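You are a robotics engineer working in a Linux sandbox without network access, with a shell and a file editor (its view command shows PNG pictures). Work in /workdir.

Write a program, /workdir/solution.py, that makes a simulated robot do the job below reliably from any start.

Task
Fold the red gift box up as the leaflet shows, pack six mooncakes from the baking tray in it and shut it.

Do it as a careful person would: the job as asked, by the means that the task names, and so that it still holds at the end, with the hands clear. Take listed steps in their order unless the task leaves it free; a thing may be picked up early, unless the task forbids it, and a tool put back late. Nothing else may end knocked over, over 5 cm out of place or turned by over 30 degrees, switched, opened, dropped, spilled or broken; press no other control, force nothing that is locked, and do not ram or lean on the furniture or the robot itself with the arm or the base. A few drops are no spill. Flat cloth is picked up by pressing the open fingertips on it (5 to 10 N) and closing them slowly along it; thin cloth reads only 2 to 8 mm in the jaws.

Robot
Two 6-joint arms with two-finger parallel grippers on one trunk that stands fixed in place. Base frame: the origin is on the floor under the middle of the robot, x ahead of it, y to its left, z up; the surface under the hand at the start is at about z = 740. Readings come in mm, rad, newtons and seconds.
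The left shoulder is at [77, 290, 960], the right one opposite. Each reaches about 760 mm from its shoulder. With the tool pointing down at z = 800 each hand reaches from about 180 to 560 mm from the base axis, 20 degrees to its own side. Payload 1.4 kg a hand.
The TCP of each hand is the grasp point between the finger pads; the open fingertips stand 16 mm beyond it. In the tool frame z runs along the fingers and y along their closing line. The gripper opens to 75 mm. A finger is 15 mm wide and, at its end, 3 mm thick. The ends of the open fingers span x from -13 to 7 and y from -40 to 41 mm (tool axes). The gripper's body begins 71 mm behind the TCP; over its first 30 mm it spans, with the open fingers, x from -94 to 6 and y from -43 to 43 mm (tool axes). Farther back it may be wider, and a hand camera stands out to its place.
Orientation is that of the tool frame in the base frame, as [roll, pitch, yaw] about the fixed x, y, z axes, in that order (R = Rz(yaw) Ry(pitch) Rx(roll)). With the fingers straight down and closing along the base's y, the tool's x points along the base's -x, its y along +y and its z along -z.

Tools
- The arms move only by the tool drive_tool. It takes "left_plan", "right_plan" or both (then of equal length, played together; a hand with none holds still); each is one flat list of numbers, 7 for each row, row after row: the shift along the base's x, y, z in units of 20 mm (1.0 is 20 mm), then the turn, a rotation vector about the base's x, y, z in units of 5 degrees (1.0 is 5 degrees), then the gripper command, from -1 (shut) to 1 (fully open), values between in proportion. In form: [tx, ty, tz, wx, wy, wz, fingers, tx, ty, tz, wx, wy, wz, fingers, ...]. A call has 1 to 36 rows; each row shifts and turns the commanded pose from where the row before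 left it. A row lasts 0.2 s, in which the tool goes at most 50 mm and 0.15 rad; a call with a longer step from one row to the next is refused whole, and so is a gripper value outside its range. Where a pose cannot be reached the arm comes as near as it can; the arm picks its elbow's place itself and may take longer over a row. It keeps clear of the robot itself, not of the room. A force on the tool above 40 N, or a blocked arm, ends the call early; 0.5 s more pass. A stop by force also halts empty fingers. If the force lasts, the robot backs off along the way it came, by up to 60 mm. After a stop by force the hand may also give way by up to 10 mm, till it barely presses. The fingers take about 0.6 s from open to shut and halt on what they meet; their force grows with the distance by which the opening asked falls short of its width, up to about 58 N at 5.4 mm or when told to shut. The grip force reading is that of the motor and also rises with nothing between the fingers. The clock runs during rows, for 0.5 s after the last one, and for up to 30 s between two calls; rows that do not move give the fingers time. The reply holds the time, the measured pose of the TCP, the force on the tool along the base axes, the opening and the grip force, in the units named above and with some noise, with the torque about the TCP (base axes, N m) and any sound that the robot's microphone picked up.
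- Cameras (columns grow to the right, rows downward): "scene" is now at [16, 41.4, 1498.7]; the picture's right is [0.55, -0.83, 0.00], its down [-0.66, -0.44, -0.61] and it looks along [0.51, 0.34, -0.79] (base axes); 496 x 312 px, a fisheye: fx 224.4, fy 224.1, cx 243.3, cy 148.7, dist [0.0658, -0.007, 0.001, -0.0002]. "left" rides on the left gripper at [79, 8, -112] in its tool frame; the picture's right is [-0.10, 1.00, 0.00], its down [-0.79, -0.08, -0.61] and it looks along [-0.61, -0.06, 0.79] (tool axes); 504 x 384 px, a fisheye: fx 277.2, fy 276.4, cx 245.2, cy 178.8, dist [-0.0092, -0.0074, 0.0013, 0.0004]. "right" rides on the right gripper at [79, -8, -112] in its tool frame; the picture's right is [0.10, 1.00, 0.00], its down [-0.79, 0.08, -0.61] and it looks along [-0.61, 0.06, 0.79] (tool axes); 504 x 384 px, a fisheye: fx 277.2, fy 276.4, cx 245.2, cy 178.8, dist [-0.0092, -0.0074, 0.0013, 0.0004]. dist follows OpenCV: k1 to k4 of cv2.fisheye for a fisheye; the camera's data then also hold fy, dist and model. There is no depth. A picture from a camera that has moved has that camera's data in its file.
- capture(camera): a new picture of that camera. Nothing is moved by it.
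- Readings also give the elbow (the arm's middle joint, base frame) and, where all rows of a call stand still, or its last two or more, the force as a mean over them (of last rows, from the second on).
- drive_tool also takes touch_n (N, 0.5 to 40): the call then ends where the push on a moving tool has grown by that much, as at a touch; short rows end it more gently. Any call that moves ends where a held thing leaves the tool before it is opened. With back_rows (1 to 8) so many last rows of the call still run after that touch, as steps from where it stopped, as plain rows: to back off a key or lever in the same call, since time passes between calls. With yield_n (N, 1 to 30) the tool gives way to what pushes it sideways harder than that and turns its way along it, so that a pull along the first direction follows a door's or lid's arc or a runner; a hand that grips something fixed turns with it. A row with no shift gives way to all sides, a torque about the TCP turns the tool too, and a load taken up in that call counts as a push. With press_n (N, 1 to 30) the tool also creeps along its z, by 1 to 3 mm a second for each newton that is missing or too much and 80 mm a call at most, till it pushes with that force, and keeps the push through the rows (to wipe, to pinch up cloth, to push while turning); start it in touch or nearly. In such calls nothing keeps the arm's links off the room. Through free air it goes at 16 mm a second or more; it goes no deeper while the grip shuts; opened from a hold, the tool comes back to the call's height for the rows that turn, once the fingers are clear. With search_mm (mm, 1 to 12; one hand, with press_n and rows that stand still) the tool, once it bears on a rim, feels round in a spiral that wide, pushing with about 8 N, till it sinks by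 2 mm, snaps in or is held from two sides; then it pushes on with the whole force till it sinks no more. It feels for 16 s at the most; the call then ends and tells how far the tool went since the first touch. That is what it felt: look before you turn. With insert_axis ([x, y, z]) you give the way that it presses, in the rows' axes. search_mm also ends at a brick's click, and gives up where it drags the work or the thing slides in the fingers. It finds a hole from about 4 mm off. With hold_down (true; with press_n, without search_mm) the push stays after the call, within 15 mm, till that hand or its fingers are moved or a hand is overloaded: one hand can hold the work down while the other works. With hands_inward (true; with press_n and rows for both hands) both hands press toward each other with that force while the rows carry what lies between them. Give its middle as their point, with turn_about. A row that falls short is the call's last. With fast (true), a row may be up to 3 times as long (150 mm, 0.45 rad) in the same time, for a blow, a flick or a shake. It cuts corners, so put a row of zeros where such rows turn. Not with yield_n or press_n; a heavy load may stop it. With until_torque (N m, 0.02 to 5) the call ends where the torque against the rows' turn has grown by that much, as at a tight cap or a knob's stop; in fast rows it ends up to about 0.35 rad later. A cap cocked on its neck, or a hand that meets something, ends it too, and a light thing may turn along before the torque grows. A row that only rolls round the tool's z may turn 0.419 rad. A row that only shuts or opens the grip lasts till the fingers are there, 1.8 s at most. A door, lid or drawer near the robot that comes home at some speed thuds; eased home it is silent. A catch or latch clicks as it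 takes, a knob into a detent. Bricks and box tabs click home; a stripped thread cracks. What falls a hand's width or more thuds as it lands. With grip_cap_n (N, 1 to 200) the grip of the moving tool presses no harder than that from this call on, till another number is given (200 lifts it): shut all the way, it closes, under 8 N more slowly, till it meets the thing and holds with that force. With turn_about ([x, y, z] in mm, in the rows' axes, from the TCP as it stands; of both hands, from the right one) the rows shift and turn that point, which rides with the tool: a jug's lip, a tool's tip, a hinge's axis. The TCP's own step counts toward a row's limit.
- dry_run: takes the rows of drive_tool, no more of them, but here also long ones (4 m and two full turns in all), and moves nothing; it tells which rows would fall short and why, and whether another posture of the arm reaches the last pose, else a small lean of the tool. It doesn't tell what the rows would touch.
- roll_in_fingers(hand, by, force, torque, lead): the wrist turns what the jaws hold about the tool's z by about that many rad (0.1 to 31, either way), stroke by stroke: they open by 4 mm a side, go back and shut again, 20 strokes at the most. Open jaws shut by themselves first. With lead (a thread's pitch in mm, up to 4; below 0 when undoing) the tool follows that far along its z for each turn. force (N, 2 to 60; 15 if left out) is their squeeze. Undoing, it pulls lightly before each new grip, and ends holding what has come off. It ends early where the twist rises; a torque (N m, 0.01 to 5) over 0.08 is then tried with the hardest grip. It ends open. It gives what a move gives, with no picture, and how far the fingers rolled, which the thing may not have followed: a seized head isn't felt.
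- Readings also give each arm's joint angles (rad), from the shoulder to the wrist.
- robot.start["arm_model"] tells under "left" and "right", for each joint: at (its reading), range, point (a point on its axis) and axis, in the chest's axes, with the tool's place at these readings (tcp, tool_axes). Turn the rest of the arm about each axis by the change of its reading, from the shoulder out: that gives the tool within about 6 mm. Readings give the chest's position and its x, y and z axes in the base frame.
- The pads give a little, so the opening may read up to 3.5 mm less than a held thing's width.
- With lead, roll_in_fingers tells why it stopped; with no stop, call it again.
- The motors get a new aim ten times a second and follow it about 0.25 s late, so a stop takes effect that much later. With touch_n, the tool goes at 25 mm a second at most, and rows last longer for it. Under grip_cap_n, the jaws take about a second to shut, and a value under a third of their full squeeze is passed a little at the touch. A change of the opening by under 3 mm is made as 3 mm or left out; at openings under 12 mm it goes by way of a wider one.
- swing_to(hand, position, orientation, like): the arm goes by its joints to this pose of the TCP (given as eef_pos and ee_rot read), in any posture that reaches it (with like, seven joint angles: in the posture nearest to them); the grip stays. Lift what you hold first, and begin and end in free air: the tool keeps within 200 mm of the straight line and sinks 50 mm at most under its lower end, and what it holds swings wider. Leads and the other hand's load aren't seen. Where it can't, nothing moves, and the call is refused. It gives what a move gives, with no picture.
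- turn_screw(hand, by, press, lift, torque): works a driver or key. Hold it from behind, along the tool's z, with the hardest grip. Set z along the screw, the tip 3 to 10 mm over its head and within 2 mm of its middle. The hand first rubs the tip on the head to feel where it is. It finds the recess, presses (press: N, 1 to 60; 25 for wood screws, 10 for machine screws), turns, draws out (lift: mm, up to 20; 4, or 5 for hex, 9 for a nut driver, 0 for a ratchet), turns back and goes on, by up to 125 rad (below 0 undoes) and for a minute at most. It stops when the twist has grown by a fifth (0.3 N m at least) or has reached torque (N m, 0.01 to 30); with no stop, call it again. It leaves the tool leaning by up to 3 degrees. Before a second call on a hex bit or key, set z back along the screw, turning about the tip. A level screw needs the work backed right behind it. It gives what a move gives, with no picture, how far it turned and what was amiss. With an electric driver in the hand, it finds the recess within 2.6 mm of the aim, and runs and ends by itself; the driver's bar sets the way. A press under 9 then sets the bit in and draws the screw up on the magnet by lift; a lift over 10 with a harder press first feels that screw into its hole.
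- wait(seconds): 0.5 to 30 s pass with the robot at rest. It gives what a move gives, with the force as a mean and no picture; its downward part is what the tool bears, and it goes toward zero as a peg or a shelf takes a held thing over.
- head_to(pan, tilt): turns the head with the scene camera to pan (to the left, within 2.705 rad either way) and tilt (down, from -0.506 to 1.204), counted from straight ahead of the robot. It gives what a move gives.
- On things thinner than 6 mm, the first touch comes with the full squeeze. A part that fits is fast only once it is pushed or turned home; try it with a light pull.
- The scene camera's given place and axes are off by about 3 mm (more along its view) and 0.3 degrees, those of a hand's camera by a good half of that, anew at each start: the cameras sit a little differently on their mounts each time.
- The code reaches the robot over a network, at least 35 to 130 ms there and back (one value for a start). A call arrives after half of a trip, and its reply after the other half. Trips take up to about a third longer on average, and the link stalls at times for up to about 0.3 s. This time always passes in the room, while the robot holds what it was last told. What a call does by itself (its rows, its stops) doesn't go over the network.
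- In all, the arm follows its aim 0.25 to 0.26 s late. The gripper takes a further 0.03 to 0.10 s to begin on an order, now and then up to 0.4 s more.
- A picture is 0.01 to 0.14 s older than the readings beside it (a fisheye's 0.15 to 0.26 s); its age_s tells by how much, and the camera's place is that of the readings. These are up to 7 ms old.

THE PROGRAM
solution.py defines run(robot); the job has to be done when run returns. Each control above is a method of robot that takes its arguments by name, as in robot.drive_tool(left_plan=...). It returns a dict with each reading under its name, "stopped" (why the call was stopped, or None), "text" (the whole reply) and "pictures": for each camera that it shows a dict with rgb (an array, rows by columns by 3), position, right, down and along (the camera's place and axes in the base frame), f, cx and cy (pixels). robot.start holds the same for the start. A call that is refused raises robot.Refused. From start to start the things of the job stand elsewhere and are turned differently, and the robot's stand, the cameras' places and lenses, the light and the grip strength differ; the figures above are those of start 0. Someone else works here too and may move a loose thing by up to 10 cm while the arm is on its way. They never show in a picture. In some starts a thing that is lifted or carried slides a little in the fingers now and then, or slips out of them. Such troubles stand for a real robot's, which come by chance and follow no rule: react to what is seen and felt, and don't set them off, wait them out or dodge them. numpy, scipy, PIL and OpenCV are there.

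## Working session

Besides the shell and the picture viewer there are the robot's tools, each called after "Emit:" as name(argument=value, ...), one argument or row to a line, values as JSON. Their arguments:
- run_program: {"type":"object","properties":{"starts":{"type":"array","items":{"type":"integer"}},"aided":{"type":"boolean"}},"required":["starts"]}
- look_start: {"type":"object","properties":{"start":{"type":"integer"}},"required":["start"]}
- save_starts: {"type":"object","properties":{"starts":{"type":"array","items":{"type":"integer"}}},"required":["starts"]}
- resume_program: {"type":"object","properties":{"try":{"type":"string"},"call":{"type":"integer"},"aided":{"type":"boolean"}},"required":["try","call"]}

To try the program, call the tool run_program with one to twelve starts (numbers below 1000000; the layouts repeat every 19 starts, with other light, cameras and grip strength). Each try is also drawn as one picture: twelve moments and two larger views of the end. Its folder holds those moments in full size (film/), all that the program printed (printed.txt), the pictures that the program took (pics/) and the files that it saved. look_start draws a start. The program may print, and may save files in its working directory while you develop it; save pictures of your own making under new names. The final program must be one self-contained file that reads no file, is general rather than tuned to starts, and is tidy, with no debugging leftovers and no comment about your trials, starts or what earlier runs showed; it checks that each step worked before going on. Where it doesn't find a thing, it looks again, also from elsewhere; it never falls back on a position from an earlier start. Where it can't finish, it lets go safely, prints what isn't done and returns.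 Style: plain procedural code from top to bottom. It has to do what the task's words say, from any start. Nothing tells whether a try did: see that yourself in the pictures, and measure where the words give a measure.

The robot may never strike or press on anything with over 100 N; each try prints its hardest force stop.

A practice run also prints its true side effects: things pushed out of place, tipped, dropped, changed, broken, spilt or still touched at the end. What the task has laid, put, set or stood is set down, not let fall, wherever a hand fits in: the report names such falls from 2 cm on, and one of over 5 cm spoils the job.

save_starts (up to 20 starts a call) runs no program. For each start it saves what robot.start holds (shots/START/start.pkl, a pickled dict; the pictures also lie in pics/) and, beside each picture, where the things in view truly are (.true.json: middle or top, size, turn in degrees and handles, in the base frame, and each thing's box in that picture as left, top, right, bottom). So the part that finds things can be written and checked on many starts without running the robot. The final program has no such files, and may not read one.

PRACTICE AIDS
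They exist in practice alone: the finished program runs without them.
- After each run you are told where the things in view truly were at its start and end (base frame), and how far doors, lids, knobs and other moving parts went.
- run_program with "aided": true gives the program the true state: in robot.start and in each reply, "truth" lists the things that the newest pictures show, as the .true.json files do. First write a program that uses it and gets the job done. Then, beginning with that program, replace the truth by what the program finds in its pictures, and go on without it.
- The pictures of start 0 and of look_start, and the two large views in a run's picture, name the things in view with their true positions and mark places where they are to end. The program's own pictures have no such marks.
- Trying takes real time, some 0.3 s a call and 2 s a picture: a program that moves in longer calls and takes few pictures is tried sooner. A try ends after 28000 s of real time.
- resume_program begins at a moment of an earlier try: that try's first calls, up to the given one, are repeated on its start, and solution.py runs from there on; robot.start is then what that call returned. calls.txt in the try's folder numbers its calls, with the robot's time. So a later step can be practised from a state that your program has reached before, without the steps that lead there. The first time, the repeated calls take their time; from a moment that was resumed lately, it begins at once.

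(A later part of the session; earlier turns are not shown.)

```bash
cd /workdir/src; cat p6_strokes.py
```

```text
# ---------------------------------------------------------------- strokes

RESTS = {"left": pose(turn(Z, 25) @ DOWN, (280, 410, 1000)), "right": pose(turn(Z, -5) @ DOWN, (300, -320, 1000))}
SIDES = {"left": 1, "right": -1}
STIFFNESS = 1.1      # N mm that it takes to fold 1 mm of crease
CREASE_LENGTHS = {"side": 147, "ear": 46, "front": 203, "top": 198, "inner": 198, "back": 203, "lid": 194, "flap": 184, "wing": 131}


def moment(crease):
    return STIFFNESS * CREASE_LENGTHS[crease.split()[-1]]


def pointing(along, closing):
    """The tool's orientation with its fingers along one direction, closing as nearly as can be along another."""
    z = unit(along)
    x = unit(np.cross(closing, z))
    return np.column_stack([x, np.cross(z, x), z])


def on_box(rot, point, place, gap, push=(0, 0, 0), **more):
    """A waypoint given in the box frame: this point of the tool is to be at that place.  rot may be an array of them."""
    box, tool = box_pose(), np.tile(np.eye(4), (*rot.shape[:-2], 1, 1))
    tool[..., :3, :3], tool[..., :3, 3] = rot, place - rot @ point
    return step_to(box @ tool, gap, np.array(push, float) @ box[:3, :3].T, **more)


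def backed_off(point, by, speed=140):
    """A waypoint in free air, shifted from another."""
    return step_to(shifted(point.tool, by), point.gap, speed=speed, angles=point.angles)


def lowest_corner(rot, y):
    """The point of a fingertip's edge, this far from the tool's middle, that is nearest to the table."""
    return np.array([-6 * np.clip(8 * rot[2, 0], -1, 1), y, TIP])


def panel_at(panel, angles):
    return panel_poses({**bends(), **angles})[panel]


def lever(crease, angles, place):
    """How a place of the box moves as a crease bends, in mm for each rad."""
    frame = panel_at(crease, angles)
    return np.cross(frame[:3, :3] @ PANELS[crease].axis, place - carry(frame, PANELS[crease].pivot))


def hold_path(spot, rot, force, brace, flattened):
    """Press a panel onto the table with the shut fingers, which may flatten some creases."""
    def at(z, push=(0, 0, 0), **more):
        return on_box(rot, lowest_corner(rot, 0), np.r_[spot, z], 0, push, angles=flattened, **more)
    return [at(100), at(12, speed=60 if flattened else 100), at(CARD, speed=30), at(CARD, -3 * Z, speed=12),
            at(CARD, -force * Z, speed=60), at(CARD, np.r_[brace, -force], speed=60)]


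FLOOR_SPOTS = [(u, v) for u in (-42, 0, 42) for v in (-66, 0, 66)]


def holds(force, best, brace=(0, 0), spots=FLOOR_SPOTS, **flattened):
    """Ways to hold the box down, near the best spot if there is room."""
    leans = [(0, 0)] + [(lean, way) for lean in (14, 28, 40) for way in range(0, 360, 45)]
    return [(np.hypot(u - best[0], v - best[1]) / 12 + (lean / 12) ** 2,
             partial(hold_path, (u, v), turn(turn(Z, way)[0], lean) @ turn(Z, spin) @ DOWN, force, brace, flattened))
            for u, v in spots for lean, way in leans for spin in range(0, 360, 45)]


def in_wall(wall, spot):
    """The middle of an upright wall's thickness at a spot of the blank.  The front wall is double."""
    return carry(panel_at(wall, {wall: 90}), np.r_[spot, CARD / 2 + 3.5 * (wall == "front")])


def wall_grips(walls, pitches):
    """Ways to pinch one of these upright walls from above: cost, wall, spot and the tool's orientation."""
    grips = []
    for wall in walls:
        s = SIDES.get(wall.split()[0], 0)
        spots, across = ([(u, s * 118) for u in (-35, -10, 15, 35)], Y) if s else ([(-94, v) for v in (-60, -20, 20, 60)], X)
        grips += [((pitch / 18) ** 2, wall, spot, turn(across, pitch) @ pointing(-Z, flip * across)) for spot in spots for pitch in pitches for flip in (1, -1)]
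    return grips


def standing_walls():
    angles = bends()
    return [name + " side" for name in SIDES if angles[name + " side"] > 60] + ["front"] * int(angles["front"] > 78)


def clamp_path(wall, spot, rot, force):
    """Pinch a standing wall, which sets it upright, and press the box onto the table by it."""
    place = in_wall(wall, spot)

    def at(gap, back=0, push=(0, 0, 0), **more):
        return on_box(rot, (TIP + back) * Z, place, gap, push, **more)
    return [at(50, 85), at(50, speed=70, then=pinch), at(0), at(0, 0, -force * Z, speed=60, angles={wall: 90})]


def clamps(force):
    """Ways to hold the box by a wall; best by one that leans outward."""
    return [(cost + np.clip(bends()[wall] - 74, 0, 10), partial(clamp_path, wall, spot, rot, force))
            for cost, wall, spot, rot in wall_grips(standing_walls(), range(-36, 37, 12))]


def lift_path(u, rot):
    """Start the left side's crease: the pad of one finger slides along the table against the blank's right rim and
    takes it up by friction, so that the blank tilts about the crease."""
    gap, grip, top, rest, down, hinge = 34, 7, 40, 10, -6 * Z, PANELS["left side"]
    pad, rim = lowest_corner(rot, -np.sign(rot[1, 1]) * gap / 2), np.array([u, -151.2, 0])
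    pull = 1.8 * moment("left side") / (hinge.pivot - rim)[1]

    def at(place, push=(0, 0, 0), along=0, **more):
        return on_box(turn(X, -along) @ rot, pad, place, gap, push, **more)

    def raised(angle, share):
        bend = about(hinge.pivot, X, -angle)
        push = bend[:3, :3] @ (0, grip, share * pull)
        return at(carry(bend, rim), push, 0.85 * max(angle - 8, 0), speed=40 + 1.5 * angle, angles=tipped("left side", angle))
    outside = rim - 6 * Y
    path = [at(outside + 70 * Z), at(outside + 9 * Z, speed=100), at(outside - Z, speed=25),
            at(outside, down, speed=40, then=partial(rests_on, level=0)),
            at(rim, down + 3 * Y, speed=25), at(rim, down + (grip + 1) * Y, speed=40)]
    path += [raised(angle, min(angle / 10, 1)) for angle in (0, 3, 8, 16, 24, 32, top)]
    path[-1].then = partial(keep_still, seconds=1)
    path += [raised(angle, 0) for angle in np.linspace(top, rest, 4)[1:]]
    loose = backed_off(path[-1], -14 * box_pose()[:3, 1], 40)
    return path + [loose, backed_off(loose, 60 * Z)]


def tipped(crease, angle, raised=0):
    """What changes when the box tips up about a crease whose panel stays on the table."""
    hinge = PANELS[crease]
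    middle = carry(box_pose() @ about(hinge.pivot, hinge.axis, -angle), np.zeros(3)) + raised * Z
    return {crease: angle, **dict(zip(("roll", "pitch", "x", "y", "z"), (*(-angle * hinge.axis[:2]), *middle)))}


def tilt_path(crease, wall, spot, rot, top, held=False):
    """Start a crease with the table's help: pinch a side wall hard and tip the box up about the crease.  If the
    crease's panel is held down, the hand need not make the whole turn."""
    hinge, place, rest = PANELS[crease], in_wall(wall, spot), 11 * held

    def at(angle, gap, back=0, **more):
        bend, raised = about(hinge.pivot, hinge.axis, -angle), 0 if held else min(angle / 4, 5)
        changes, leaning = {**tipped(crease, angle, raised), wall: 90}, turn(hinge.axis, -angle * (0.7 if held else 1))
        return on_box(leaning @ rot, (TIP + back) * Z, carry(bend, place) + raised * Z, gap, angles=changes, **more)
    path = [at(0, 44, 90), at(0, 44, speed=70, then=pinch)]
    path += [at(angle, 0, speed=70) for angle in np.linspace(0, top, 6)[1:]]
    path[-1].then = partial(keep_still, seconds=3)
    path += [at(angle, 0, speed=70) for angle in np.linspace(top, rest, 5)[1:]]
    path += [at(rest, 44), at(rest, 44, 75)]
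    path[-1].angles = {crease: 0.55 * (top - 20)}
    return path


def contact(crease, panel, angles, rim, inward, rot, overlap, finger=0):
    """Where a fingertip must be to bear on a panel's outer face, reaching over a place of its rim, and the force that
    folds the crease from there.  A finger that stands steeper than the panel bears on the rim with its flank."""
    def part(vectors, direction, least):
        return np.maximum(vectors @ direction, least)[..., None]
    frame = panel_at(panel, angles)
    edge, normal, across, along = carry(frame, np.r_[rim, 0]), frame[:3, 2], frame[:3, :3] @ inward, rot[..., 2]
    steep = part(along, -normal, 0)
    way = np.where(steep, along, across)
    tip = edge + way * np.minimum(overlap / np.hypot(steep, part(way, across, 0.4)), (edge[2] - 1.5) / part(way, -Z, 0.01))
    press = unit(normal * part(along, across, 0.05) + across * steep)
    used = FINGER * finger >= abs(finger) if finger else FINGER != 0
    points = (HAND_CENTRES[used] - TIP * Z) @ np.swapaxes(rot, -1, -2) + (tip - edge)[..., None, :]
    depths = [(points @ d + HAND_RADII[used]) / part(press, d, 0.01) for d in (normal, across)]
    tip = tip - press * np.minimum(*depths).max(-1, keepdims=True)
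    push = unit(press + 0.35 * normal)
    arm = (lever(crease, angles, np.where(steep, edge, tip)) * push).sum(-1, keepdims=True)
    return tip, push * np.minimum(moment(crease) / np.maximum(arm, 1), 9)


def overhang(rot, normal):
    """By how much the shut fingers, 29 mm up, stand out beyond their tips in a direction."""
    reach = (normal @ rot) @ HAND_CENTRES.T + HAND_RADII
    return reach[..., HAND_CENTRES[:, 2] == -13].max(-1) - reach[..., HAND_CENTRES[:, 2] == 15].max(-1)


def sweep_path(crease, rim, inward, pushes, by_tip, fixed, rots):
    """Fold a crease by pushing its panel with the shut fingers, then let it spring back.  Each push is given by how far
    the fingers reach over the rim, early and late, the angles that it goes to and springs back to, its number of steps, and the seconds
    that it is held.  Each waypoint has its own orientation.  by_tip asks that the fingers' flanks stay off the rim."""
    rots, start, path = iter(rots), bends()[crease], []

    def at(angle, share=1, away=0, up=0, **more):
        rot, angles = next(rots), {**fixed, crease: angle}
        tip, push = contact(crease, crease, angles, rim, inward, rot, np.interp(angle, (15, 60), overlap))
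        tip = tip - away * unit(push * (1, 1, 0.2))
        tip[..., 2] = np.maximum(tip[..., 2], 1 + 6 * abs(rot[..., 2, 0])) + up
        normal = panel_at(crease, angles)[:3, 2]
        askew = np.degrees(np.maximum(np.arccos(np.clip(unit(push) @ normal, -1, 1)), 0.85 * np.arcsin(np.clip(overhang(rot, normal) / 36, 0, 1))))
        cost = np.max(share) * (np.maximum(overhang(rot, normal) + 3, 0) / 1.8 if by_tip else askew / 10) ** 2
        return on_box(rot, TIP * Z, tip, 0, share * push, angles=angles, cost=cost, **more)
    for overlap, top, rest, steps, seconds in pushes:
        path += [at(start, 0, 13, up, speed=140) for up in (80, 45, 10) if not path]
        path += [at(start, 0, 13, speed=40, then=got_there), at(start, np.array([0.5, 0.5, 0]), speed=40)]
        path += [at(angle, speed=70, guessed=True) for angle in np.linspace(start, top, steps + 1)[1:]]
        path += [at(top, guessed=True, then=partial(keep_still, seconds=seconds))] if seconds else []
        path += [at(angle, 0, speed=90) for angle in np.linspace(top, rest, steps // 2 + 1)[1:-1]] + [at(rest, 0, 13, speed=90)]
        start = rest
    return path + [at(start, 0, 13, up, speed=140) for up in (35, 70)]


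def keep_still(hand, seconds):
    if seconds:
        act("wait", seconds=seconds)
        log('wait', tstr())  #D


LOCKED = {"front": 90, "top": 84, "inner": 96, "left side": 90, "right side": 90, "left front ear": 90, "right front ear": 90}


def lock_path(v, rot):
    """Raise the front wall and fold its top over with the leading finger, while the other comes to stand behind the
    wall.  Then roll the inner wall down over the ears and press the double wall home."""
    finger = np.sign(rot[0, 1])
    front, top, inner = start = [max(bends()[name], 0) for name in ("front", "top", "inner")]

    def at(front, top, inner, share=1, away=0, **more):
        angles, fold = {"front": front, "top": top, "inner": inner}, top + inner
        crease = "front" if front < 90 or top <= start[1] else "top"
        tip, push = contact(crease, "inner", angles, (-179, v), X, rot, np.interp(front, (25, 70), (24, 19)), finger)
        gap, upright = np.interp(fold, (15, 75), (14, 62)), np.interp(fold, (45, 75), (0, 2.5)) * X
        return on_box(rot, np.array([0, finger * gap / 2, TIP]), tip - away * unit(push), gap, share * (push + upright), angles=angles, speed=60, **more)
    first = at(*start, 0, 14)
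    path = [backed_off(first, -60 * first.tool[:3, 2]), first, at(*start, 0.4)]
    path += [at(angle, top, inner, guessed=True) for angle in np.linspace(front, 90, int(abs(90 - front) / 16) + 2)[1:]]
    path += [at(90, angle, inner, guessed=True) for angle in range(15, 76, 15) if angle > top + 5]
    path[-1].then = partial(roll_down, rot=rot)
    return path + slide_path(v, rot) + press_path(v, rot)[1:]


def roll_down(hand, rot):
    """Press the inner wall down with the leading finger, from wherever that bears on it, harder and harder.  The other
    finger closes in to keep the wall upright.  If the inner wall lies on the ears, ease off so that it comes free."""
    def leading(gap):
        return np.array([0, np.sign(rot[0, 1]) * gap / 2, TIP])

    def press(z, gap, down):
        return go(hand, on_box(rot, leading(gap), np.array([min(u + 2, -34), v, z]), gap, (2.5, 0, -down), speed=50))

    def height():
        return tip_in_box(hand)[2]
    u, v, _ = carry(inverse(box_pose()) @ tool_pose(hand), leading(S.now[hand + "_finger_gap"]))
    for most in (13, 15, 17):
        if not any(press(45, 62, down) and height() < 49 for down in (5.5, 7.5, 9.5, 11.5)):
            return False
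        if press(44, 38, 7) and any(press(36, 38, down) and height() < 34 for down in (most - 4, most - 2, most)):
            return set_opening(hand, 27)
        if not (press(45, 62, 4) and press(62, 62, 2)):
            return False
    return False


def slide_path(v, rot):
    """Slide down astride the rolled wall, and squeeze it."""
    path = [on_box(rot, TIP * Z, np.array([-66.5, v, z]), 27, -11 * Z, speed=40, angles={**LOCKED, "inner": 60}) for z in (30, 12)]
    path[-1].then = squeeze_home
    return path


def press_path(v, rot):
    """Draw the double wall's tabs into their slots, and press on its top so that they sit deep."""
    def at(z, gap, down=0, **more):
        return on_box(rot, TIP * Z, np.array([-73, v, z]), gap, -down * Z, angles=LOCKED, **more)
    path = [at(100, 40), at(23, 26, speed=60, then=draw_tabs_in), at(68, 26, then=partial(set_opening, gap=4))]
    return path + [at(54, 4, speed=30), at(54, 4, 20, speed=50, then=partial(keep_still, seconds=0.5)), at(54, 4), at(85, 4)]


def squeeze_home(hand):
    """Squeeze the double wall, off the floor, until its two layers meet; between squeezes the fingers slide deeper."""
    goal, last = S.goal[hand], np.inf
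    for more in (3, 6, 9, 9):
        if tip_in_box(hand)[2] < 12 and not go(hand, step_to(shifted(goal.tool, 3 * Z), speed=60)):
            return False
        squeeze(hand)
        gap = S.now[hand + "_finger_gap"]
        if gap < 10.5 or 13.5 > gap > last - 0.7:
            box_may_have_moved(5)
            learn(lambda: tip_in_box(hand)[0] + 73, 1.5)
            return draw_tabs_in(hand)
        last = gap
        if not (set_opening(hand, gap + 9) and go(hand, step_to(goal.tool, push=goal.push - more * Z))):
            return False
    return False


def draw_tabs_in(hand):
    """Squeeze the double wall so that its tabs stand over their slots, then ease the grip and slide down it."""
    if S.clicks < 2:
        if not (squeeze(hand) and squeeze(hand, 13)):
            return False
        low = shifted(tool_pose(hand), (8 - tip_in_box(hand)[2]) * Z)
        if not go(hand, step_to(low, 0, -24 * Z, speed=50), step_to(low, 0, speed=60)):
            return False
    return set_opening(hand, 24)


def set_opening(hand, gap):
    S.holding.discard(hand)
    return send({hand: [(S.aim[hand], gap)] * 3}, grip_cap_n=200)


def squeeze(hand, force=200):
    """Shut the fingers with this force where the hand is."""
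    shut = send({hand: [(S.aim[hand], 0)] * 7}, grip_cap_n=force)
    S.holding.add(hand)
    return shut


def pinch(hand, force=200):
    """Shut the fingers on a panel, and tell whether nothing thicker is between them."""
    return squeeze(hand, force) and S.now[hand + "_finger_gap"] < 16


def twist_path(crease, panel, spot, rot, course, hold, opening, slip=0):
    """Pinch a panel at a spot and carry it through a course of a crease's angles, then back to where it will rest.
    rot is the tool's orientation as it would be on the flat blank.  With slip, the pinch is light, and the panel makes
    that share of its turn between the fingers."""
    grasp, rest = pose(rot, np.r_[spot, CARD / 2] - TIP * rot[:, 2]), max(0.55 * (course[-1] - 12), bends()[crease])
    axis = (box_pose() @ panel_at(crease, {}))[:3, :3] @ PANELS[crease].axis

    def at(angle, gap, back=0, **more):
        tool = nudged(box_pose() @ panel_at(panel, {crease: angle}) @ grasp, np.r_[0, 0, 0, -slip * (angle - course[0]) * axis])
        return step_to(shifted(tool, -back * tool[:3, 2]), gap, angles={crease: angle}, **more)
    path = [at(course[0], opening, 70), at(course[0], opening, speed=70, then=partial(pinch, force=9 if slip else 200))]
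    path += [at(angle, 0) for angle in course[1:]]
    path[-1].then = partial(keep_still, seconds=hold)
    return path + [at(angle, 0) for angle in np.linspace(course[-1], rest, 6)[1:]] + [at(rest, 30), at(rest, 30, 60)]


def at_place(place):
    """The changes that put the box at an x, y and yaw."""
    return dict(zip(("x", "y", "yaw"), place))


def on_the_way(target, share):
    return at_place(box_place() * (1 - share) + share * np.array(target))


def drag_path(rot, way):
    """Slide the flat blank along a way, with both open fingertips pressing on its floor.  They slip as they go."""
    start = box_pose() @ pose(rot, CARD * Z - rot @ lowest_corner(rot, 0))
    friction = 3.5 * unit(way)

    def at(share, up=0, push=(0, 0, 0), **more):
        changes = on_the_way(box_place() + way, share)
        return step_to(shifted(start, (1.4 * share - 0.2) * way + up * Z), 70, push, angles=changes, **more)
    path = [at(0, 95), at(0, 10), at(0, speed=30), at(0, 0, -3 * Z, speed=12), at(0, 0, -9 * Z, speed=60)]
    path += [at(share, 0, friction - 9 * Z, speed=60) for share in (0.25, 0.5, 0.75, 1)]
    return path + [at(1, 0, -9 * Z), at(1, speed=60), at(1, 20, speed=60), at(1, 95)]


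BLANK_MIDDLE, BLANK_RADIUS = 55 * X, 145


def shoved(rim, inward, angle):
    """How the flat blank moves as a push on its rim turns it: about a point beyond its middle."""
    return about(BLANK_MIDDLE + BLANK_RADIUS ** 2 / np.cross(rim - BLANK_MIDDLE, inward)[2] * np.cross(Z, inward), Z, angle)


def shoved_place(rim, inward, angle):
    return np.r_[(box_pose() @ shoved(rim, inward, angle))[:2, 3], box_place()[2] + angle]


def shove_path(rim, inward, rot, angle):
    """Turn the flat blank: the shut fingers slide along the table and push its cut edge."""
    def at(share, away=2, up=0, down=0, along=0, **more):
        motion = shoved(rim, inward, share * angle)
        return on_box(motion[:3, :3] @ rot, lowest_corner(rot, 0), carry(motion, rim - away * inward) + up * Z, 0,
                      along * motion[:3, :3] @ inward - down * Z, angles=at_place(shoved_place(rim, inward, share * angle)), **more)
    path = [at(0, 9, 80), at(0, 9, 9, speed=100), at(0, 9, -1, speed=25), at(0, 9, down=5, speed=40)]
    path += [at(share, down=5, along=3, speed=50) for share in np.linspace(0, 1, 5)]
    return path + [at(1, down=5), at(1, 3, speed=60), at(1, 9, 10, speed=60), at(1, 9, 80)]


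def shift_path(wall, spot, rot, target):
    """Slide the box to another pose (x, y, yaw), pinching a standing wall at this spot; rot is the tool's in the wall's frame."""
    grasp = panel_at(wall, {}) @ pose(rot, np.r_[spot, CARD / 2] - TIP * rot[:, 2])

    def at(share, gap, back=0, **more):
        changes = on_the_way(target, share)
        return step_to(box_pose(shape_with(changes)[BOX]) @ grasp @ pose(place=-back * Z), gap, angles=changes, **more)
    path = [at(0, 44, 90), at(0, 44, speed=70, then=partial(pinch, force=15))]
    return path + [at(share, 0, speed=60) for share in (0.25, 0.5, 0.75, 1)] + [at(1, 44), at(1, 44, 80)]


CAKE_GRIP = 2.0      # N that hold a cake without a dent
SLOTS, WAYSIDE = [(-26, 57), (34, 57), (-26, -57), (34, 0), (34, -57), (-26, 0)], (18, 0)


def over_cake(rot, foot, gap, up=0, **more):
    """A waypoint with the fingers round a cake that stands on this point (base frame), or so far above that."""
    tool = np.tile(np.eye(4), (*rot.shape[:-2], 1, 1))
    tool[..., :3, :3], tool[..., :3, 3] = rot, foot + (15 + up) * Z - 10 * rot[..., 2]
    return step_to(tool, gap, **more)


def cake_path(name, slot, first, second):
    """Take a cake with the first orientation and set it into a slot of the box with the second."""
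    start, end = S.cakes[name], carry(box_pose(), (*slot, CARD))
    swing, way, carried = to_rotvec(second @ first.T), np.linalg.norm(end - start), partial(over_cake, gap=None, held=CAKE_WIDTH)
    path = [over_cake(first, start, 72, 75), over_cake(first, start, 66, 32, speed=80, then=settle),
            over_cake(first, start, 66, speed=50, then=take_cake), carried(first, start, up=38, speed=70)]
    for t in np.linspace(0, 1, 7)[1:]:
        foot = start + t * (end - start)
        outside = np.max(np.abs(carry(inverse(box_pose()), foot)[:2]) - (80, 103))
        path.append(carried(from_rotvec(t * swing) @ first, foot, up=38 if outside > 35 + way / 6 else 64, speed=130))
    return path + [carried(second, end, up=60), carried(second, end, up=30, speed=60), carried(second, end, speed=35, then=release_cake),
                   over_cake(second, end, 55, 30, speed=60, held=0), over_cake(second, end, 55, 80)]


def take_cake(hand):
    """Close gently on a cake, and tell whether it is between the fingers."""
    if set_opening(hand, 54) and squeeze(hand, CAKE_GRIP) and holds_cake(hand):
        return True
    open_gently(hand, 62)
    return False


def holds_cake(hand):
    return hand in S.holding and 40 < S.now[hand + "_finger_gap"] < 52


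def open_gently(hand, gap):
    """Open the fingers, keeping the limit on their force until they are open."""
    S.holding.discard(hand)
    return send({hand: [(S.aim[hand], gap)] * 5})


def release_cake(hand):
    settle(hand)
    return holds_cake(hand) and open_gently(hand, 55)


PROPPED = 63      # the lid's angle at which the back wall is propped


def handed_over(start):
    """The lid's angle at which one hand takes it from the other."""
    return max(34, start[1] + 8)


def swing_path(v, start, rots):
    """Hook the flap, or the lid itself if that stands steep, and pull the back wall upright and the lid over.
    The last two waypoints let go."""
    rots, (back, lid, flap) = iter(rots), start
    panel, rim, overlap = ("flap", (311, v), 16) if back + lid + flap < 125 else ("lid", (270, v), 28)

    def at(crease, angles, share=1, away=0, up=0, **more):
        rot, angles = next(rots), dict(zip(("back", "lid", "flap"), angles))
        tip, push = contact(crease, panel, angles, rim, -X, rot, overlap)
        cost = (np.maximum(overhang(rot, panel_at(panel, angles)[:3, 2]) + 3, 0) / (1.8 if angles["lid"] > 25 else 7)) ** 2
        return on_box(rot, TIP * Z, tip - away * unit(push * (1, 1, 0.2)) + up * Z, 0, share * push, angles=angles, cost=cost, **more)
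    path = [at("back", start, 0, 14, up, speed=speed) for up, speed in ((70, 140), (35, 140), (0, 70))]
    path += [at("back", (back + t * (90 - back), lid + 6 * t, flap + 8 * t), t, speed=70, guessed=t > 0) for t in np.linspace(0, 1, 6)]
    path += [at("lid", (90, angle, flap + 8), speed=70, guessed=True) for angle in np.linspace(lid + 6, handed_over(start), 3)[1:]]
    return path + [at("lid", (90, handed_over(start) + 4, flap + 8), 0, up=up) for up in (22, 50)]


def tuck_path(v, rot, start):
    """Take the lid over with one finger on the flap and lower it.  With the back wall propped, after the sixth
    waypoint, that finger pushes the flap in, to go behind the front wall.  The other keeps the lid down and presses it home."""
    finger, spot, rest = -np.sign(rot[0, 1]), np.array([293, v, 0]), start[2]
    across, rising = -finger * rot[:, 1], panel_at("lid", {"back": 90, "lid": 70})
    gap = (carry(panel_at("flap", {"back": 90, "lid": 70, "flap": 110}), spot) - rising[:3, 3]) @ rising[:3, 2] / -(across @ rising[:3, 2])

    def at(lid, flap, share=1, by=(0, 0, 0), **more):
        angles = {"back": 90, "lid": lid, "flap": flap}
        place = carry(panel_at("flap", angles), spot)
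        arms = [lever(name, angles, place) for name in ("lid", "flap")]
        push = np.linalg.solve([*arms, Y], [1.3 * moment("lid"), moment("flap") * min((flap - rest) / 50, 0.9), 0])
        return on_box(rot, lowest_corner(rot, finger * gap / 2), place + by, gap, share * push, angles=angles, **more)

    def on_top(z, down=0, wide=60, lid=90, **more):
        angles = {"back": 90, "lid": lid, "flap": 92}
        return on_box(rot, lowest_corner(rot, -finger * wide / 2), np.array([-54, v, z]), wide, -down * Z, angles=angles, speed=40, **more)
    first = np.clip(bends()["lid"], handed_over(start), PROPPED - 4)
    path = [at(first, rest + 8, 0, (0, 0, up), speed=speed) for up, speed in ((55, 140), (15, 90))]
    path += [at(lid, rest + 8, speed=60, guessed=True) for lid in np.linspace(first + 4, PROPPED, 4)]
    path += [at(lid, flap, speed=70, guessed=True) for lid, flap in ((61, max(82, rest + 15)), (61, 100), (65, 112))]
    path[-1].then = partial(lower_lid, pad=lowest_corner(rot, -finger * gap / 2))
    return path + [on_top(84, 1, gap + 16, 77), on_top(52, 4), on_top(52, 7, then=partial(keep_still, seconds=4)), on_top(52), on_top(100)]


def lower_lid(hand, pad):
    """With the lid's edge wedged between the fingers, lower it till the flap's end is behind the front wall.  Then open
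    the fingers about this pad, which lies on the lid, so that the flap springs against that wall."""
    hinge = carry(panel_at("back", {"back": 90}), PANELS["lid"].pivot) + CARD * Z
    for gain in (1, 1.5, 2, 2, 0):
        arm, goal = carry(inverse(box_pose()) @ tool_pose(hand), pad) - hinge, S.goal[hand]
        short = 75.5 - np.degrees(np.arctan2(-arm[0], arm[2]))
        if short < 0.7 or not gain:
            break
        way = gain * box_pose()[:3, :3] @ (turn(Y, -short) @ arm - arm)
        if not go(hand, step_to(shifted(goal.tool, way), push=goal.push, speed=50)):
            return False
    tool = tool_pose(hand)
    return short < 4 and go(hand, step_to(shifted(tool, -8 * np.sign(pad[1]) * tool[:3, 1]), 2 * abs(pad[1]) + 16, -2 * Z, speed=20))


def pat_path(v, rot):
    """Press the shut lid down near its front edge."""
    def at(z, down=0, **more):
        return on_box(rot, lowest_corner(rot, 0), np.array([-55, v, z]), 0, -down * Z, angles={"back": 90, "lid": 90}, **more)

    def lid_is_down(hand):
        keep_still(hand, 3)
        return bool(tip_in_box(hand)[2] < 60)
    return [at(135), at(80), at(52, speed=30), at(52, 8, speed=40, then=lid_is_down), at(52), at(115, speed=60)]


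def prop_path(v, rot, rest):
    """Stand the open fingers firmly on the table, so that their straight edges touch the back wall's top from behind."""
    rise = rot[:, 2] * 46 / rot[2, 2]
    place = np.array([78.5 - rise[0], v - rise[1], 30 * abs(rot[2, 1])])

    def at(back, z, push=(0, 0, 0), **more):
        return on_box(rot, np.array([6, 0, TIP]), place + (back, 0, z), 60, push, angles={"back": 90, "lid": PROPPED, "flap": rest + 8}, **more)
    return [at(30, 75), at(12, 25), at(4, 10, speed=60), at(-2, 4, speed=30), at(-2, 0, speed=30),
            at(-2, 0, -3 * Z, speed=12), at(-2, 0, -18 * Z, speed=60)]


def props(v, rest):
    """Ways to prop the back wall."""
    return [(abs(aside) / 6 + (lean / 6) ** 2 + (roll / 6) ** 2, partial(prop_path, v + aside, turn(Y, -lean) @ turn(X, roll) @ DOWN, rest))
            for aside in (0, -15, 15) for lean in (2, 8, 14) for roll in (0, -10, 10, -20, 20)]
```

```bash
cd /workdir/src; cat p8_top.py; cat dev.py; cat ../tmp/dream.py
```

```text
# ---------------------------------------------------------------- packing

def plan_cake(name, slot):
    choices, touched = [], ("table", name, "tray", "floor")
    for lean in range(-32, 49, 8):
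        rots = np.array([turn(Z, yaw) @ turn(Y, -lean) @ DOWN for yaw in range(0, 360, 10)])
        for hand in HANDS:
            ends = [fitting(hand, over_cake(rots, foot, gap), touched) for foot, gap in ((S.cakes[name], 66), (carry(box_pose(), (*slot, CARD)), 55))]
            firsts, seconds = (index[np.argsort(tight + np.abs(q[:, 4] - 45) / 20)[:3]] for index, _, tight, _, q in ends)
            choices += [((lean / 16) ** 2, partial(cake_path, name, slot, rots[a], rots[b])) for a in firsts for b in seconds]
    cost, hand, stroke, _ = choose(choices, touched)
    return planned(cost, partial(pack_cake, hand, stroke, name, slot))


def plan_packing(cakes=None, budget=None):
    """The first step of a way to fill the slots in their order, with the farthest cakes first.  A cake that no hand
    can carry to a slot in one go is set down in the box's middle on its way."""
    known, packed, budget = S.cakes, S.packed, budget or [40]
    cakes, box = known if cakes is None else cakes, box_pose()
    spots = {name: carry(inverse(box), foot)[:2] for name, foot in cakes.items()}
    astray = [name for name in cakes if in_box(cakes[name])]

    def free(slot, name):
        return all(np.linalg.norm(np.subtract(slot, spot)) > 50 for spot in packed + [spots[each] for each in spots if each != name])
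    moves = [(name, slot) for slot in SLOTS for name in astray or sorted(cakes, key=lambda name: -np.linalg.norm(spots[name])) if free(slot, name)]
    moves = [move for move in moves if astray or move[1] == moves[0][1]]
    moves += [(name, WAYSIDE) for name, _ in moves if not astray and free(WAYSIDE, name)]
    best = planned(np.inf if cakes else 0)
    for name, slot in moves:
        if best.cost < 100 or budget[0] <= 0:
            break
        budget[0] -= 1
        note_cakes(cakes)
        step = plan_cake(name, slot)
        if np.isfinite(step.cost):
            left = {each: carry(box, (*slot, CARD)) if each == name else foot for each, foot in cakes.items() if each != name or slot == WAYSIDE}
            S.packed = packed + [slot] * (slot != WAYSIDE)
            step.cost = max(step.cost + 5 * (slot == WAYSIDE), min(plan_packing(left, budget).cost, 100 * len(left)))
            S.packed, best = packed, min(best, step, key=lambda each: each.cost)
    note_cakes(known)
    return best


def put_back(hand, path):
    """Carry a cake back along its way and set it down where it was taken."""
    reached = min(range(2, len(path) - 2), key=lambda i: np.linalg.norm(difference(path[i].tool, tool_pose(hand))))
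    go(hand, *[step_to(shifted(point.tool, 20 * Z), speed=70) for point in path[reached:2:-1]], step_to(path[2].tool, speed=50))
    open_gently(hand, 62)


def check_packed(view):
    """A cake that is seen off its slot still counts as packed if it leaves room for the others and for the lid's flaps."""
    open_slots = [slot for slot in SLOTS if all(np.linalg.norm(np.subtract(slot, spot)) > 30 for spot in S.packed)]
    for foot in find_cakes(view):
        spot = carry(inverse(box_pose()), foot)[:2]
        if in_box(foot): log('   in box', spot)  #D
        others = [slot for slot in S.packed if not 9 < np.linalg.norm(spot - slot) < 30]
        harmless = spot[0] > -36 and abs(spot[1]) < 67 and all(np.linalg.norm(spot - slot) > 51 for slot in open_slots)
        S.packed = others + [tuple(spot)] * bool(harmless and len(others) < len(S.packed))


def pack_cake(hand, stroke, name, slot):
    """Look for the cake from above it, take it, look at the box from above that, and set the cake down."""
    work_on(())
    approach(hand, stroke)
    seen = min(loose_cakes(S.view), key=lambda foot: np.linalg.norm(foot - S.cakes[name]), default=np.inf)
    if np.linalg.norm(seen - S.cakes[name]) > 12:
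        raise Interrupted("the cake has moved")
    S.cakes[name], shape = seen, shape_with({})
    path = stroke()
    try:
        must_follow(hand, path[:-5])
        box_may_have_moved(2)
        glance(hand)
        check_unchanged(shape)
        must_follow(hand, stroke()[-5:])
    except Interrupted:
        if holds_cake(hand):
            put_back(hand, path)
        raise
    S.packed += [slot] * (slot != WAYSIDE)
    box_may_have_moved(2)
    check_packed(glance(hand))
    go_to_rest(hand)
    find_box()
    find_loose_cakes()


# ---------------------------------------------------------------- shutting

LID = ("back", "lid", "flap")
LID_TOUCHED = ("table", "flap", "lid", "top", "inner", "front")


def plan_shutting():
    """One hand swings the lid up, and then props the back wall, while the other tucks the flap in."""
    start = [bends()[name] for name in LID]
    tucks = [(((lean - 28) / 6) ** 2 + (pitch / 20) ** 2, partial(tuck_path, 0, turn(Y, -lean) @ turn(X, pitch) @ pointing(-Z, flip * X), start))
             for lean in (16, 22, 28) for pitch in range(-40, 41, 10) for flip in (1, -1)]
    ends = {partial(lambda tuck: tuck()[5:], tuck): (cost, tuck) for cost, tuck in tucks if any(review(h, tuck(), LID_TOUCHED) for h in HANDS)}
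    cost, hand, end, prop = choose([(cost, end) for end, (cost, _) in ends.items()], LID_TOUCHED, props(0, start[2]), ("table", *PANELS))
    waiting = hand and review(hand, ends[end][1]()[:3], LID_TOUCHED)
    if not waiting:
        return planned(np.inf)
    best = (np.inf, None)
    for more, swing in steered(partial(swing_path, 60 * S.arm[other(hand)].side, start), LID_TOUCHED):
        work, last = (review(other(hand), part, LID_TOUCHED) for part in (swing(), swing()[-4:]))
        if work:
            best = min(best, (more + work.penalty + crowding(last.spheres, [s[-1:] for s in waiting.spheres]), swing), key=lambda b: b[0])
    return planned((cost + best[0]) / 2, partial(shut_lid, hand, best[1], ends[end][1], prop))


def shut_lid(hand, swing, tuck, prop):
    helper = other(hand)
    work_on(("lid", "flap"))
    path = approach(helper, swing)[:-2]
    states = [[bends()[name] for name in LID], (50, 20, 60), (50, 35, 75), (50, 50, 60), (70, 45, 75)]
    S.guesses = [dict(zip(LID, state)) for state in states]
    must_follow(helper, path)
    expect(path[-1].angles, 5)
    box_may_have_moved(3)
    path = approach(hand, tuck, leeway=25)[:3]
    must_follow(hand, path)
    go(helper, step_to(shifted(S.goal[helper].tool, 50 * Z)))
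    expect(path[-1].angles, 5)
    go_to_rest(helper)
    must_follow(hand, tuck()[3:6])
    expect(tuck()[5].angles, 5)
    box_may_have_moved(3)
    propping = approach(helper, prop, leeway=25)
    must_follow(helper, propping)
    must_follow(hand, tuck()[6:])
    expect(tuck()[-1].angles, 5)
    back_out(helper, propping)
    go_to_rest(hand)
    go_to_rest(helper)
    shaken({"lid": 90}, LID_TOUCHED)
    find_box()
    confirm()


def plan_pat():
    return plan([(abs(v) / 20 + (lean / 14) ** 2, partial(pat_path, v, turn(turn(Z, way)[0], lean) @ turn(Z, spin) @ DOWN))
                 for v in (0, -30, 30) for lean in (0, 14, 28) for way in range(0, 360, 60) for spin in range(0, 360, 45)], LID_TOUCHED)


# ---------------------------------------------------------------- the job

# Places of the box (x, y, yaw) at which the arms are at ease with each part of the job.
FOR_SIDES = [(390, 150, 10), (390, 190, 35)]
FOR_EARS = {"back": [(370, 130, 5), (380, 180, 35)], "front": [(400, 130, 5), (405, 180, 35)]}
FOR_FRONT = [(405, 170, 35), (450, 130, 10)]
FOR_WINGS = {"left": [(345, 120, 0), (360, 190, 20)], "right": [(345, 120, 0), (300, 200, 0), (290, 270, 0)]}
FOR_BACK = [(375, 160, 30), (360, 120, 0)]
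FOR_LID = [(385, 150, 38)]
MOST_TRIES = 6


def survey():
    """Find the blank, the leaflet and the cakes, and learn how the hands' readings are off."""
    move({hand: [step_to(RESTS[hand], 75, speed=200)] for hand in HANDS})
    gaze(*GAZE)
    expect(search_box(take_picture("scene")), 12)
    find_box()
    views = [S.view]
    find_loose_cakes()
    look("left")
    foot = find_leaflet(views + [S.view])
    if foot is None:
        gaze(0.9, 0.9)
        foot = find_leaflet(views + [S.view, take_picture("scene")])
        gaze(*GAZE)
    if foot is not None:
        note_leaflet(foot)
    note_table()
    for hand in HANDS:
        first = inspect(hand, box_pose()[:3, 3], 110)
        inspect(hand, box_pose()[:3, 3], 75, first)
        go_to_rest(hand)
    find_box()


def job_step(what, planner, places, measure=lambda: 0, wanted=1, least=0, patience=2):
    """A step is done when its measure has the wanted value.  Once it had that, or after so many tries, the least will do."""
    return SimpleNamespace(what=what, planner=planner, places=places, measure=measure, wanted=wanted, least=least, patience=patience)


def angle_of(*creases):
    return lambda: sum(bends()[name] for name in creases)


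def lid_off_table():
    """The back wall's angle, which matters while a finger has yet to get under a wing."""
    return bends()["back"] if min(bends()[name + " wing"] for name in SIDES) < 20 else np.inf


def job_steps():
    """The steps of the job in their order."""
    left_side = partial(plan_ahead, ({}, partial(plan_side_lift, "left")), ({"left side": 12}, partial(plan_side_sweep, "left")))
    steps = [job_step("making room for the left side", left_side, FOR_SIDES, patience=1)]
    for name in SIDES:
        steps += [job_step(f"starting the {name} side", partial(plan_side_lift, name), FOR_SIDES, angle_of(name + " side"), 7, 5),
                  job_step(f"folding the {name} side up", partial(plan_side_sweep, name), FOR_SIDES, angle_of(name + " side"), 82, 62)]
    steps += [job_step(f"folding the {name} {end} ear in", partial(plan_ear, name, end), FOR_EARS[end], angle_of(f"{name} {end} ear"), 68, 55, 3)
              for end in ("back", "front") for name in SIDES]
    steps += [job_step("starting the front wall", partial(plan_tilt, "front", (68, 60)), FOR_FRONT, angle_of("front"), 16, 12),
              job_step("rolling the front wall over the ears", plan_front_roll, FOR_FRONT, angle_of("front"), 78, 78),
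              job_step("pressing the tabs home", plan_front_press, FOR_FRONT, lambda: S.clicks, 2, 0, 5),
              job_step("starting the back wall", partial(plan_tilt, "back", (66, 58, 50, 42)), FOR_BACK, lid_off_table, 5, 3, 3)]
    for name in SIDES:
        steps += [job_step(f"starting the {name} wing", partial(plan_wing_start, name), FOR_WINGS[name], angle_of(name + " wing"), 25, 20),
                  job_step(f"folding the {name} wing", partial(plan_wing_sweep, name), FOR_WINGS[name], angle_of(name + " wing"), 90, 75, 3)]
    steps += [job_step("raising the back wall", plan_back, FOR_BACK, angle_of("back"), 26, 20, 3),
              job_step("folding the flap", plan_flap, FOR_LID, angle_of("flap"), 35, 26, 3),
              job_step("making room for the cakes", partial(plan_ahead, ({}, plan_shutting), ({}, plan_packing)), FOR_LID, patience=1)]
    steps += [job_step(f"packing mooncake {count}", plan_packing, FOR_LID, lambda: len(S.packed), count, count) for count in range(1, CAKES + 1)]
    return steps + [job_step("shutting the lid", plan_shutting, FOR_LID, lambda: min(bends()["back"], bends()["lid"]), 70, 70),
                    job_step("pressing the lid down", plan_pat, FOR_LID, angle_of("back", "lid"), np.inf, 168, 1)]


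def first_undone(steps):
    """The first step that is not done as the box now is."""
    for step in steps:
        content = step.what in S.finished or S.tries[step.what] >= step.patience
        if step.measure() < (step.least if content else step.wanted):
            return step
        if step.what not in S.finished: S.finished.add(step.what); checkpoint(step.what)  #D
        S.finished.add(step.what)
    return None


def work_through(steps):
    """Do the steps, going back to an earlier one whenever its work has come undone."""
    while step := first_undone(steps):
        S.setbacks = int(np.ceil(S.tries[step.what]))
        if S.tries[step.what] >= MOST_TRIES:
            raise Failed(f"{step.what} did not work")
        if step.what == STOP_AT: return  #D
        S.clicks *= int(bends()["front"] > 70)
        S.refusals *= S.setbacks > 0
        S.tries[step.what] += attempt(step.what, step.planner, step.places)


def run(robot):
    begin(robot)
    steps = job_steps()
    try:
        survey()
        work_through(steps)
        print("The box is folded, packed with six mooncakes and shut.")
    except (Failed, Interrupted) as trouble:
        clear_hands()
        print(f"Stopped: {trouble}.  Not done:", ", ".join(step.what for step in steps[steps.index(first_undone(steps) or steps[-1]):]))

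# ---------------------------------------------------------------- development only
import pickle, os, time, traceback
np.set_printoptions(precision=1, suppress=True, linewidth=220)
LOG = open('log.txt', 'w')
TRUE_NAMES = {'front wall': 'front', 'wall top': 'top', 'inner wall': 'inner', 'back wall': 'back', 'lid': 'lid', 'left lid wing': 'left wing', 'right lid wing': 'right wing'}
def log(*a):
    print(*a, file=LOG, flush=True)
def truth(reply=None):
    out = {}
    for t in (reply or S.last).get('truth', []):
        n = t['name']
        if n == 'red gift box': out['box'] = (*t['centre'], t['yaw'] + 90, t['tilt'])
        elif n.startswith('red gift box ') and 'now' in t:
            n = n[13:]; n = TRUE_NAMES.get(n, n)
            out[n if n in CREASES else 'flap'] = t['now']
    return out
def short(n): return ''.join(w[0] for w in n.split()) if ' ' in n else n
def tstr(t=None):
    t = t or truth()
    return ' '.join(f"{short(k)}={np.round(v).astype(int)}" for k, v in t.items() if k == 'box' or abs(v - (S.seen.get(k, 0))) >= 1.5 or (S.goal['left'] and k in S.goal['left'].angles) or (S.goal['right'] and k in S.goal['right'].angles))
S.calls = 0; S.seen = {}; S.stepwise = 0; S.marks = 0; S.last = {}
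def notes(a): return [l[:120] for l in a['text'].split('\n') if not l.startswith(('stops so far', 'time', 'left_', 'right_', 'chest', 'head pan', 'left joints', 'right joints')) and l.strip()]
def trace(kind, a, b):
    if kind == 'drive':
        B = inverse(box_pose())
        for h in b:
            tip = carry(B @ tool_pose(h), TIP * Z); g = S.goal[h]
            e = tip - carry(B @ g.tool, TIP * Z) if g else 0
            log(f"#{S.calls} t={a['time']:.0f} {h[0]} tip", tip, 'e', e, [round(v) for k, v in g.angles.items() if k in CREASES] if g else '', 'F', B[:3, :3] @ a[h + '_contact_force'], 'gap', a[h + '_finger_gap'], a[h + '_grip_force'], a['stopped'] or '', '|', tstr(), notes(a) or '')
    elif kind == 'picture':
        b.call = S.calls; b.truth = truth(a); b.cakes = [t['centre'] for t in a.get('truth', []) if t['name'] == 'mooncake']
        pickle.dump(({k: v for k, v in vars(b).items() if k not in ('smooth', 'red', 'warm', 'rgb', 'hidden')}, np.packbits(b.hidden), S.mean, S.cov.astype(np.float32), cv2.imencode('.png', b.rgb)[1]), open(f'w{S.calls:03d}_{b.name}.pkl', 'wb'))
    elif kind == 'seen':
        fit, view = a, b; t = view.truth
        im = cv2.resize(view.rgb[:, :, ::-1], None, fx=2, fy=2, interpolation=cv2.INTER_CUBIC)
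        cs, _ = cv2.findContours(view.hidden.astype(np.uint8), cv2.RETR_LIST, cv2.CHAIN_APPROX_NONE)
        cv2.drawContours(im, [c * 2 for c in cs], -1, (200, 100, 0), 1)
        if fit is not None:
            for p, ok in zip(fit.pixels, fit.agree): cv2.circle(im, tuple(np.round(2 * p + .5).astype(int)), 1, (0, 255, 0) if ok else (255, 0, 255), -1)
            off = ' '.join(f'{short(k)}={v:.0f}/{t[k]:.0f}' for k, v in bends().items() if k in t and abs(v - t[k]) > 4)
            log(f"#{view.call} look {view.name} n={len(fit.agree)} ok={fit.agree.mean():.2f} chi={fit.surprise:.0f} mis={misfit(view, S.mean):.0f} box", box_place(), 'err', box_place() - np.array(t['box'])[[0, 1, 3]] if 'box' in t else '', 'OFF ' + off if off else '', '|', tstr(t).partition(']')[2] if t else '')
            if view.name == 'scene': S.seen.update(t)
        cv2.putText(im, f'#{view.call}', (5, 25), 0, .8, (0, 255, 255), 2)
        cv2.imwrite(f'v{view.call:03d}_{view.name}.jpg', im)
def checkpoint(what):
    S.marks += 1
    pickle.dump({k: v for k, v in vars(S).items() if k not in ('robot', 'view', 'blocks', 'goal')}, open(f'state_{S.calls}.pkl', 'wb'))
    log('DONE', what, 'call', S.calls, 't', round(S.now['time']), '|', ' '.join(f'{short(k)}={v:.0f}' for k, v in S.seen.items() if k != 'box' and abs(v) > 2))
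def load_state(robot, path):
    S.unseen, S.finished, S.tries, S.guesses, S.holding, S.worked = {}, set(), Counter(), [], set(), set(CREASES); S.refusals = 0; vars(S).update(pickle.load(open(path, 'rb'))); S.robot = robot; S.blocks = {}; S.goal = {h: None for h in HANDS}
def show(best):
    c,h,st,ho=best
    if h is None: return 'NONE'
    d=lambda r: f"z{np.round(r[:,2],1)}x{np.round(r[:,0],1)}"
    rot=box_pose()[:3,:3].T@st()[2].tool[:3,:3]
    rim=[tuple(map(int,a)) for a in st.args if isinstance(a,tuple) and len(a)==2 and not isinstance(a[0],str)]
    return f"{c:4.0f} {st.func.__name__[:-5]} {h[0]} {rim[0] if rim else ''} {d(rot)}" + (f" hold {ho.args[:1+(ho.func is clamp_path)]} {d(ho.args[1+(ho.func is clamp_path)])}" if ho else '')
_carry_out = carry_out
def carry_out(hand, stroke, hold, touched):
    log('PLAN', show((0, hand, stroke, hold))); _carry_out(hand, stroke, hold, touched)
def peek(cam='scene'):
    ask('capture', camera=cam); log('peek', tstr())
def adopt(robot, path):
    begin(robot); S.gaze = GAZE
    if os.path.exists(path):
        vars(S).update(pickle.load(open(path, 'rb'))); ask('capture', camera='scene'); find_box(); return
    ask('capture', camera='scene'); t = truth()
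    log(t); expect({**LOCKED, 'left back ear': 87, 'right back ear': 87, 'left wing': 101, 'right wing': 101, 'back': 30, 'lid': 0, 'flap': 50}, 2); expect(dict(x=t['box'][0], y=t['box'][1], yaw=t['box'][3]), 4)
    S.packed, S.clicks = list(SLOTS), 2
    find_box(); views = [S.view]; look('left'); foot = find_leaflet(views + [S.view])
    if foot is not None: note_leaflet(foot)
    if not S.packed: find_box(); find_loose_cakes()
    S.table = np.array([[[150, -200]], [[150, 500]], [[600, 500]], [[600, -200]]], np.float32)
    for hand in HANDS:
        first = inspect(hand, box_pose()[:3, 3], 130); inspect(hand, box_pose()[:3, 3], 110, first); go_to_rest(hand)
    find_box()
    pickle.dump({k: vars(S)[k] for k in ('mean', 'cov', 'things', 'table', 'packed', 'clicks', 'cakes')}, open(path, 'wb'))
def run(robot):
    global STOP_AT
    try:
        import json
        if robot.start['time'] > 0:
            path, STOP_AT, stepwise, done = min(json.load(open('/workdir/tmp/resume.json')).items(), key=lambda e: abs(float(e[0]) - robot.start['time']))[1]
            if 'state_' in path: load_state(robot, path)
            else: adopt(robot, path)
            S.stepwise = stepwise
            for step in job_steps()[:done]: S.finished.add(step.what)
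            S.tries = Counter(); [doubt(n, 0) for n in CREASES]
        else:
            begin(robot); survey()
        if robot.start['time'] > 0 and os.path.exists('/workdir/tmp/exp.py'): exec(open('/workdir/tmp/exp.py').read(), globals())
        else: work_through(job_steps())
        log('FINISHED')
    except Exception: log(traceback.format_exc()[-700:]); log('FAILED'); clear_hands()
STOP_AT = None
exec(open('/workdir/tmp/lay.py').read())
import time
OUT=[]
VERB=os.environ.get('V')
def log(*a):
    if a[0]=='=====': OUT.append('\n  '+''.join(w[0] for w in a[1].split() if w not in('the','a')) if VERB else ' '+''.join(w[0] for w in a[1].split() if w not in('the','a')))
    elif a[0]=='MOVE': OUT.append(f'[>{tuple(map(int,a[2]))}]')
    elif a[0]=='TROUBLE': OUT.append('!!'); raise Failed('x')
    elif VERB and a[0]=='   place': OUT.append(f' {tuple(map(int,a[1]))}:{a[2]}+{a[3]}')
def carry_out(hand,stroke,hold,touched):
    ch=dict(stroke()[-1].angles); kind=stroke.func.__name__
    if hold: [ch.pop(k,0) for k in hold()[-1].angles]
    if kind=='tilt_path' and 'back' in ch: ch['back']=8
    if kind=='twist_path' and 'back' in ch: ch['back']=33
    if kind=='press_path': S.clicks+=1
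    if kind in('drag_path','shove_path','shift_path'): OUT.append(kind[:3]+hand[0]+(str(tuple(int(v) for v in ch.values()))+f'c{cramped(ch):.0f}'))
    S.mean=S.mean.copy(); expect(ch,1)
def pack_cake(hand,stroke,name,slot):
    OUT.append(f'{hand[0]}{np.degrees(np.arccos(-stroke()[0].tool[2,2])):.0f}'); S.packed += [slot] * (slot != WAYSIDE); note_cakes({**{each: foot for each, foot in S.cakes.items() if each != name}, **({name: carry(box_pose(), (*slot, CARD))} if slot == WAYSIDE else {})})
def shut_lid(*a): expect({'back':88,'lid':80},1)
def find_box(*a): pass
def find_loose_cakes(*a): pass
def checkpoint(*a): pass
_mr=make_room_for
def make_room_for(p,pl):
    s=_mr(p,pl); OUT.append(f':{s.cost:.0f}'); return s
S.view=None
for i in map(int,sys.argv[1:]):
    S.packed=[]; S.setbacks=0; S.refusals=0; S.clicks=0; S.finished=set(); S.tries=Counter(); layout(i); note_table(); os.environ.get('AT') and setbox(*eval(os.environ['AT'])); globals().update(STOP_AT=os.environ.get('STOP')); OUT.clear(); t=time.time()
    try: work_through(job_steps())
    except Failed: pass
    print(i,tuple(map(int,LAY[i][0])),''.join(OUT),f'{time.time()-t:.0f}s',flush=True)
```

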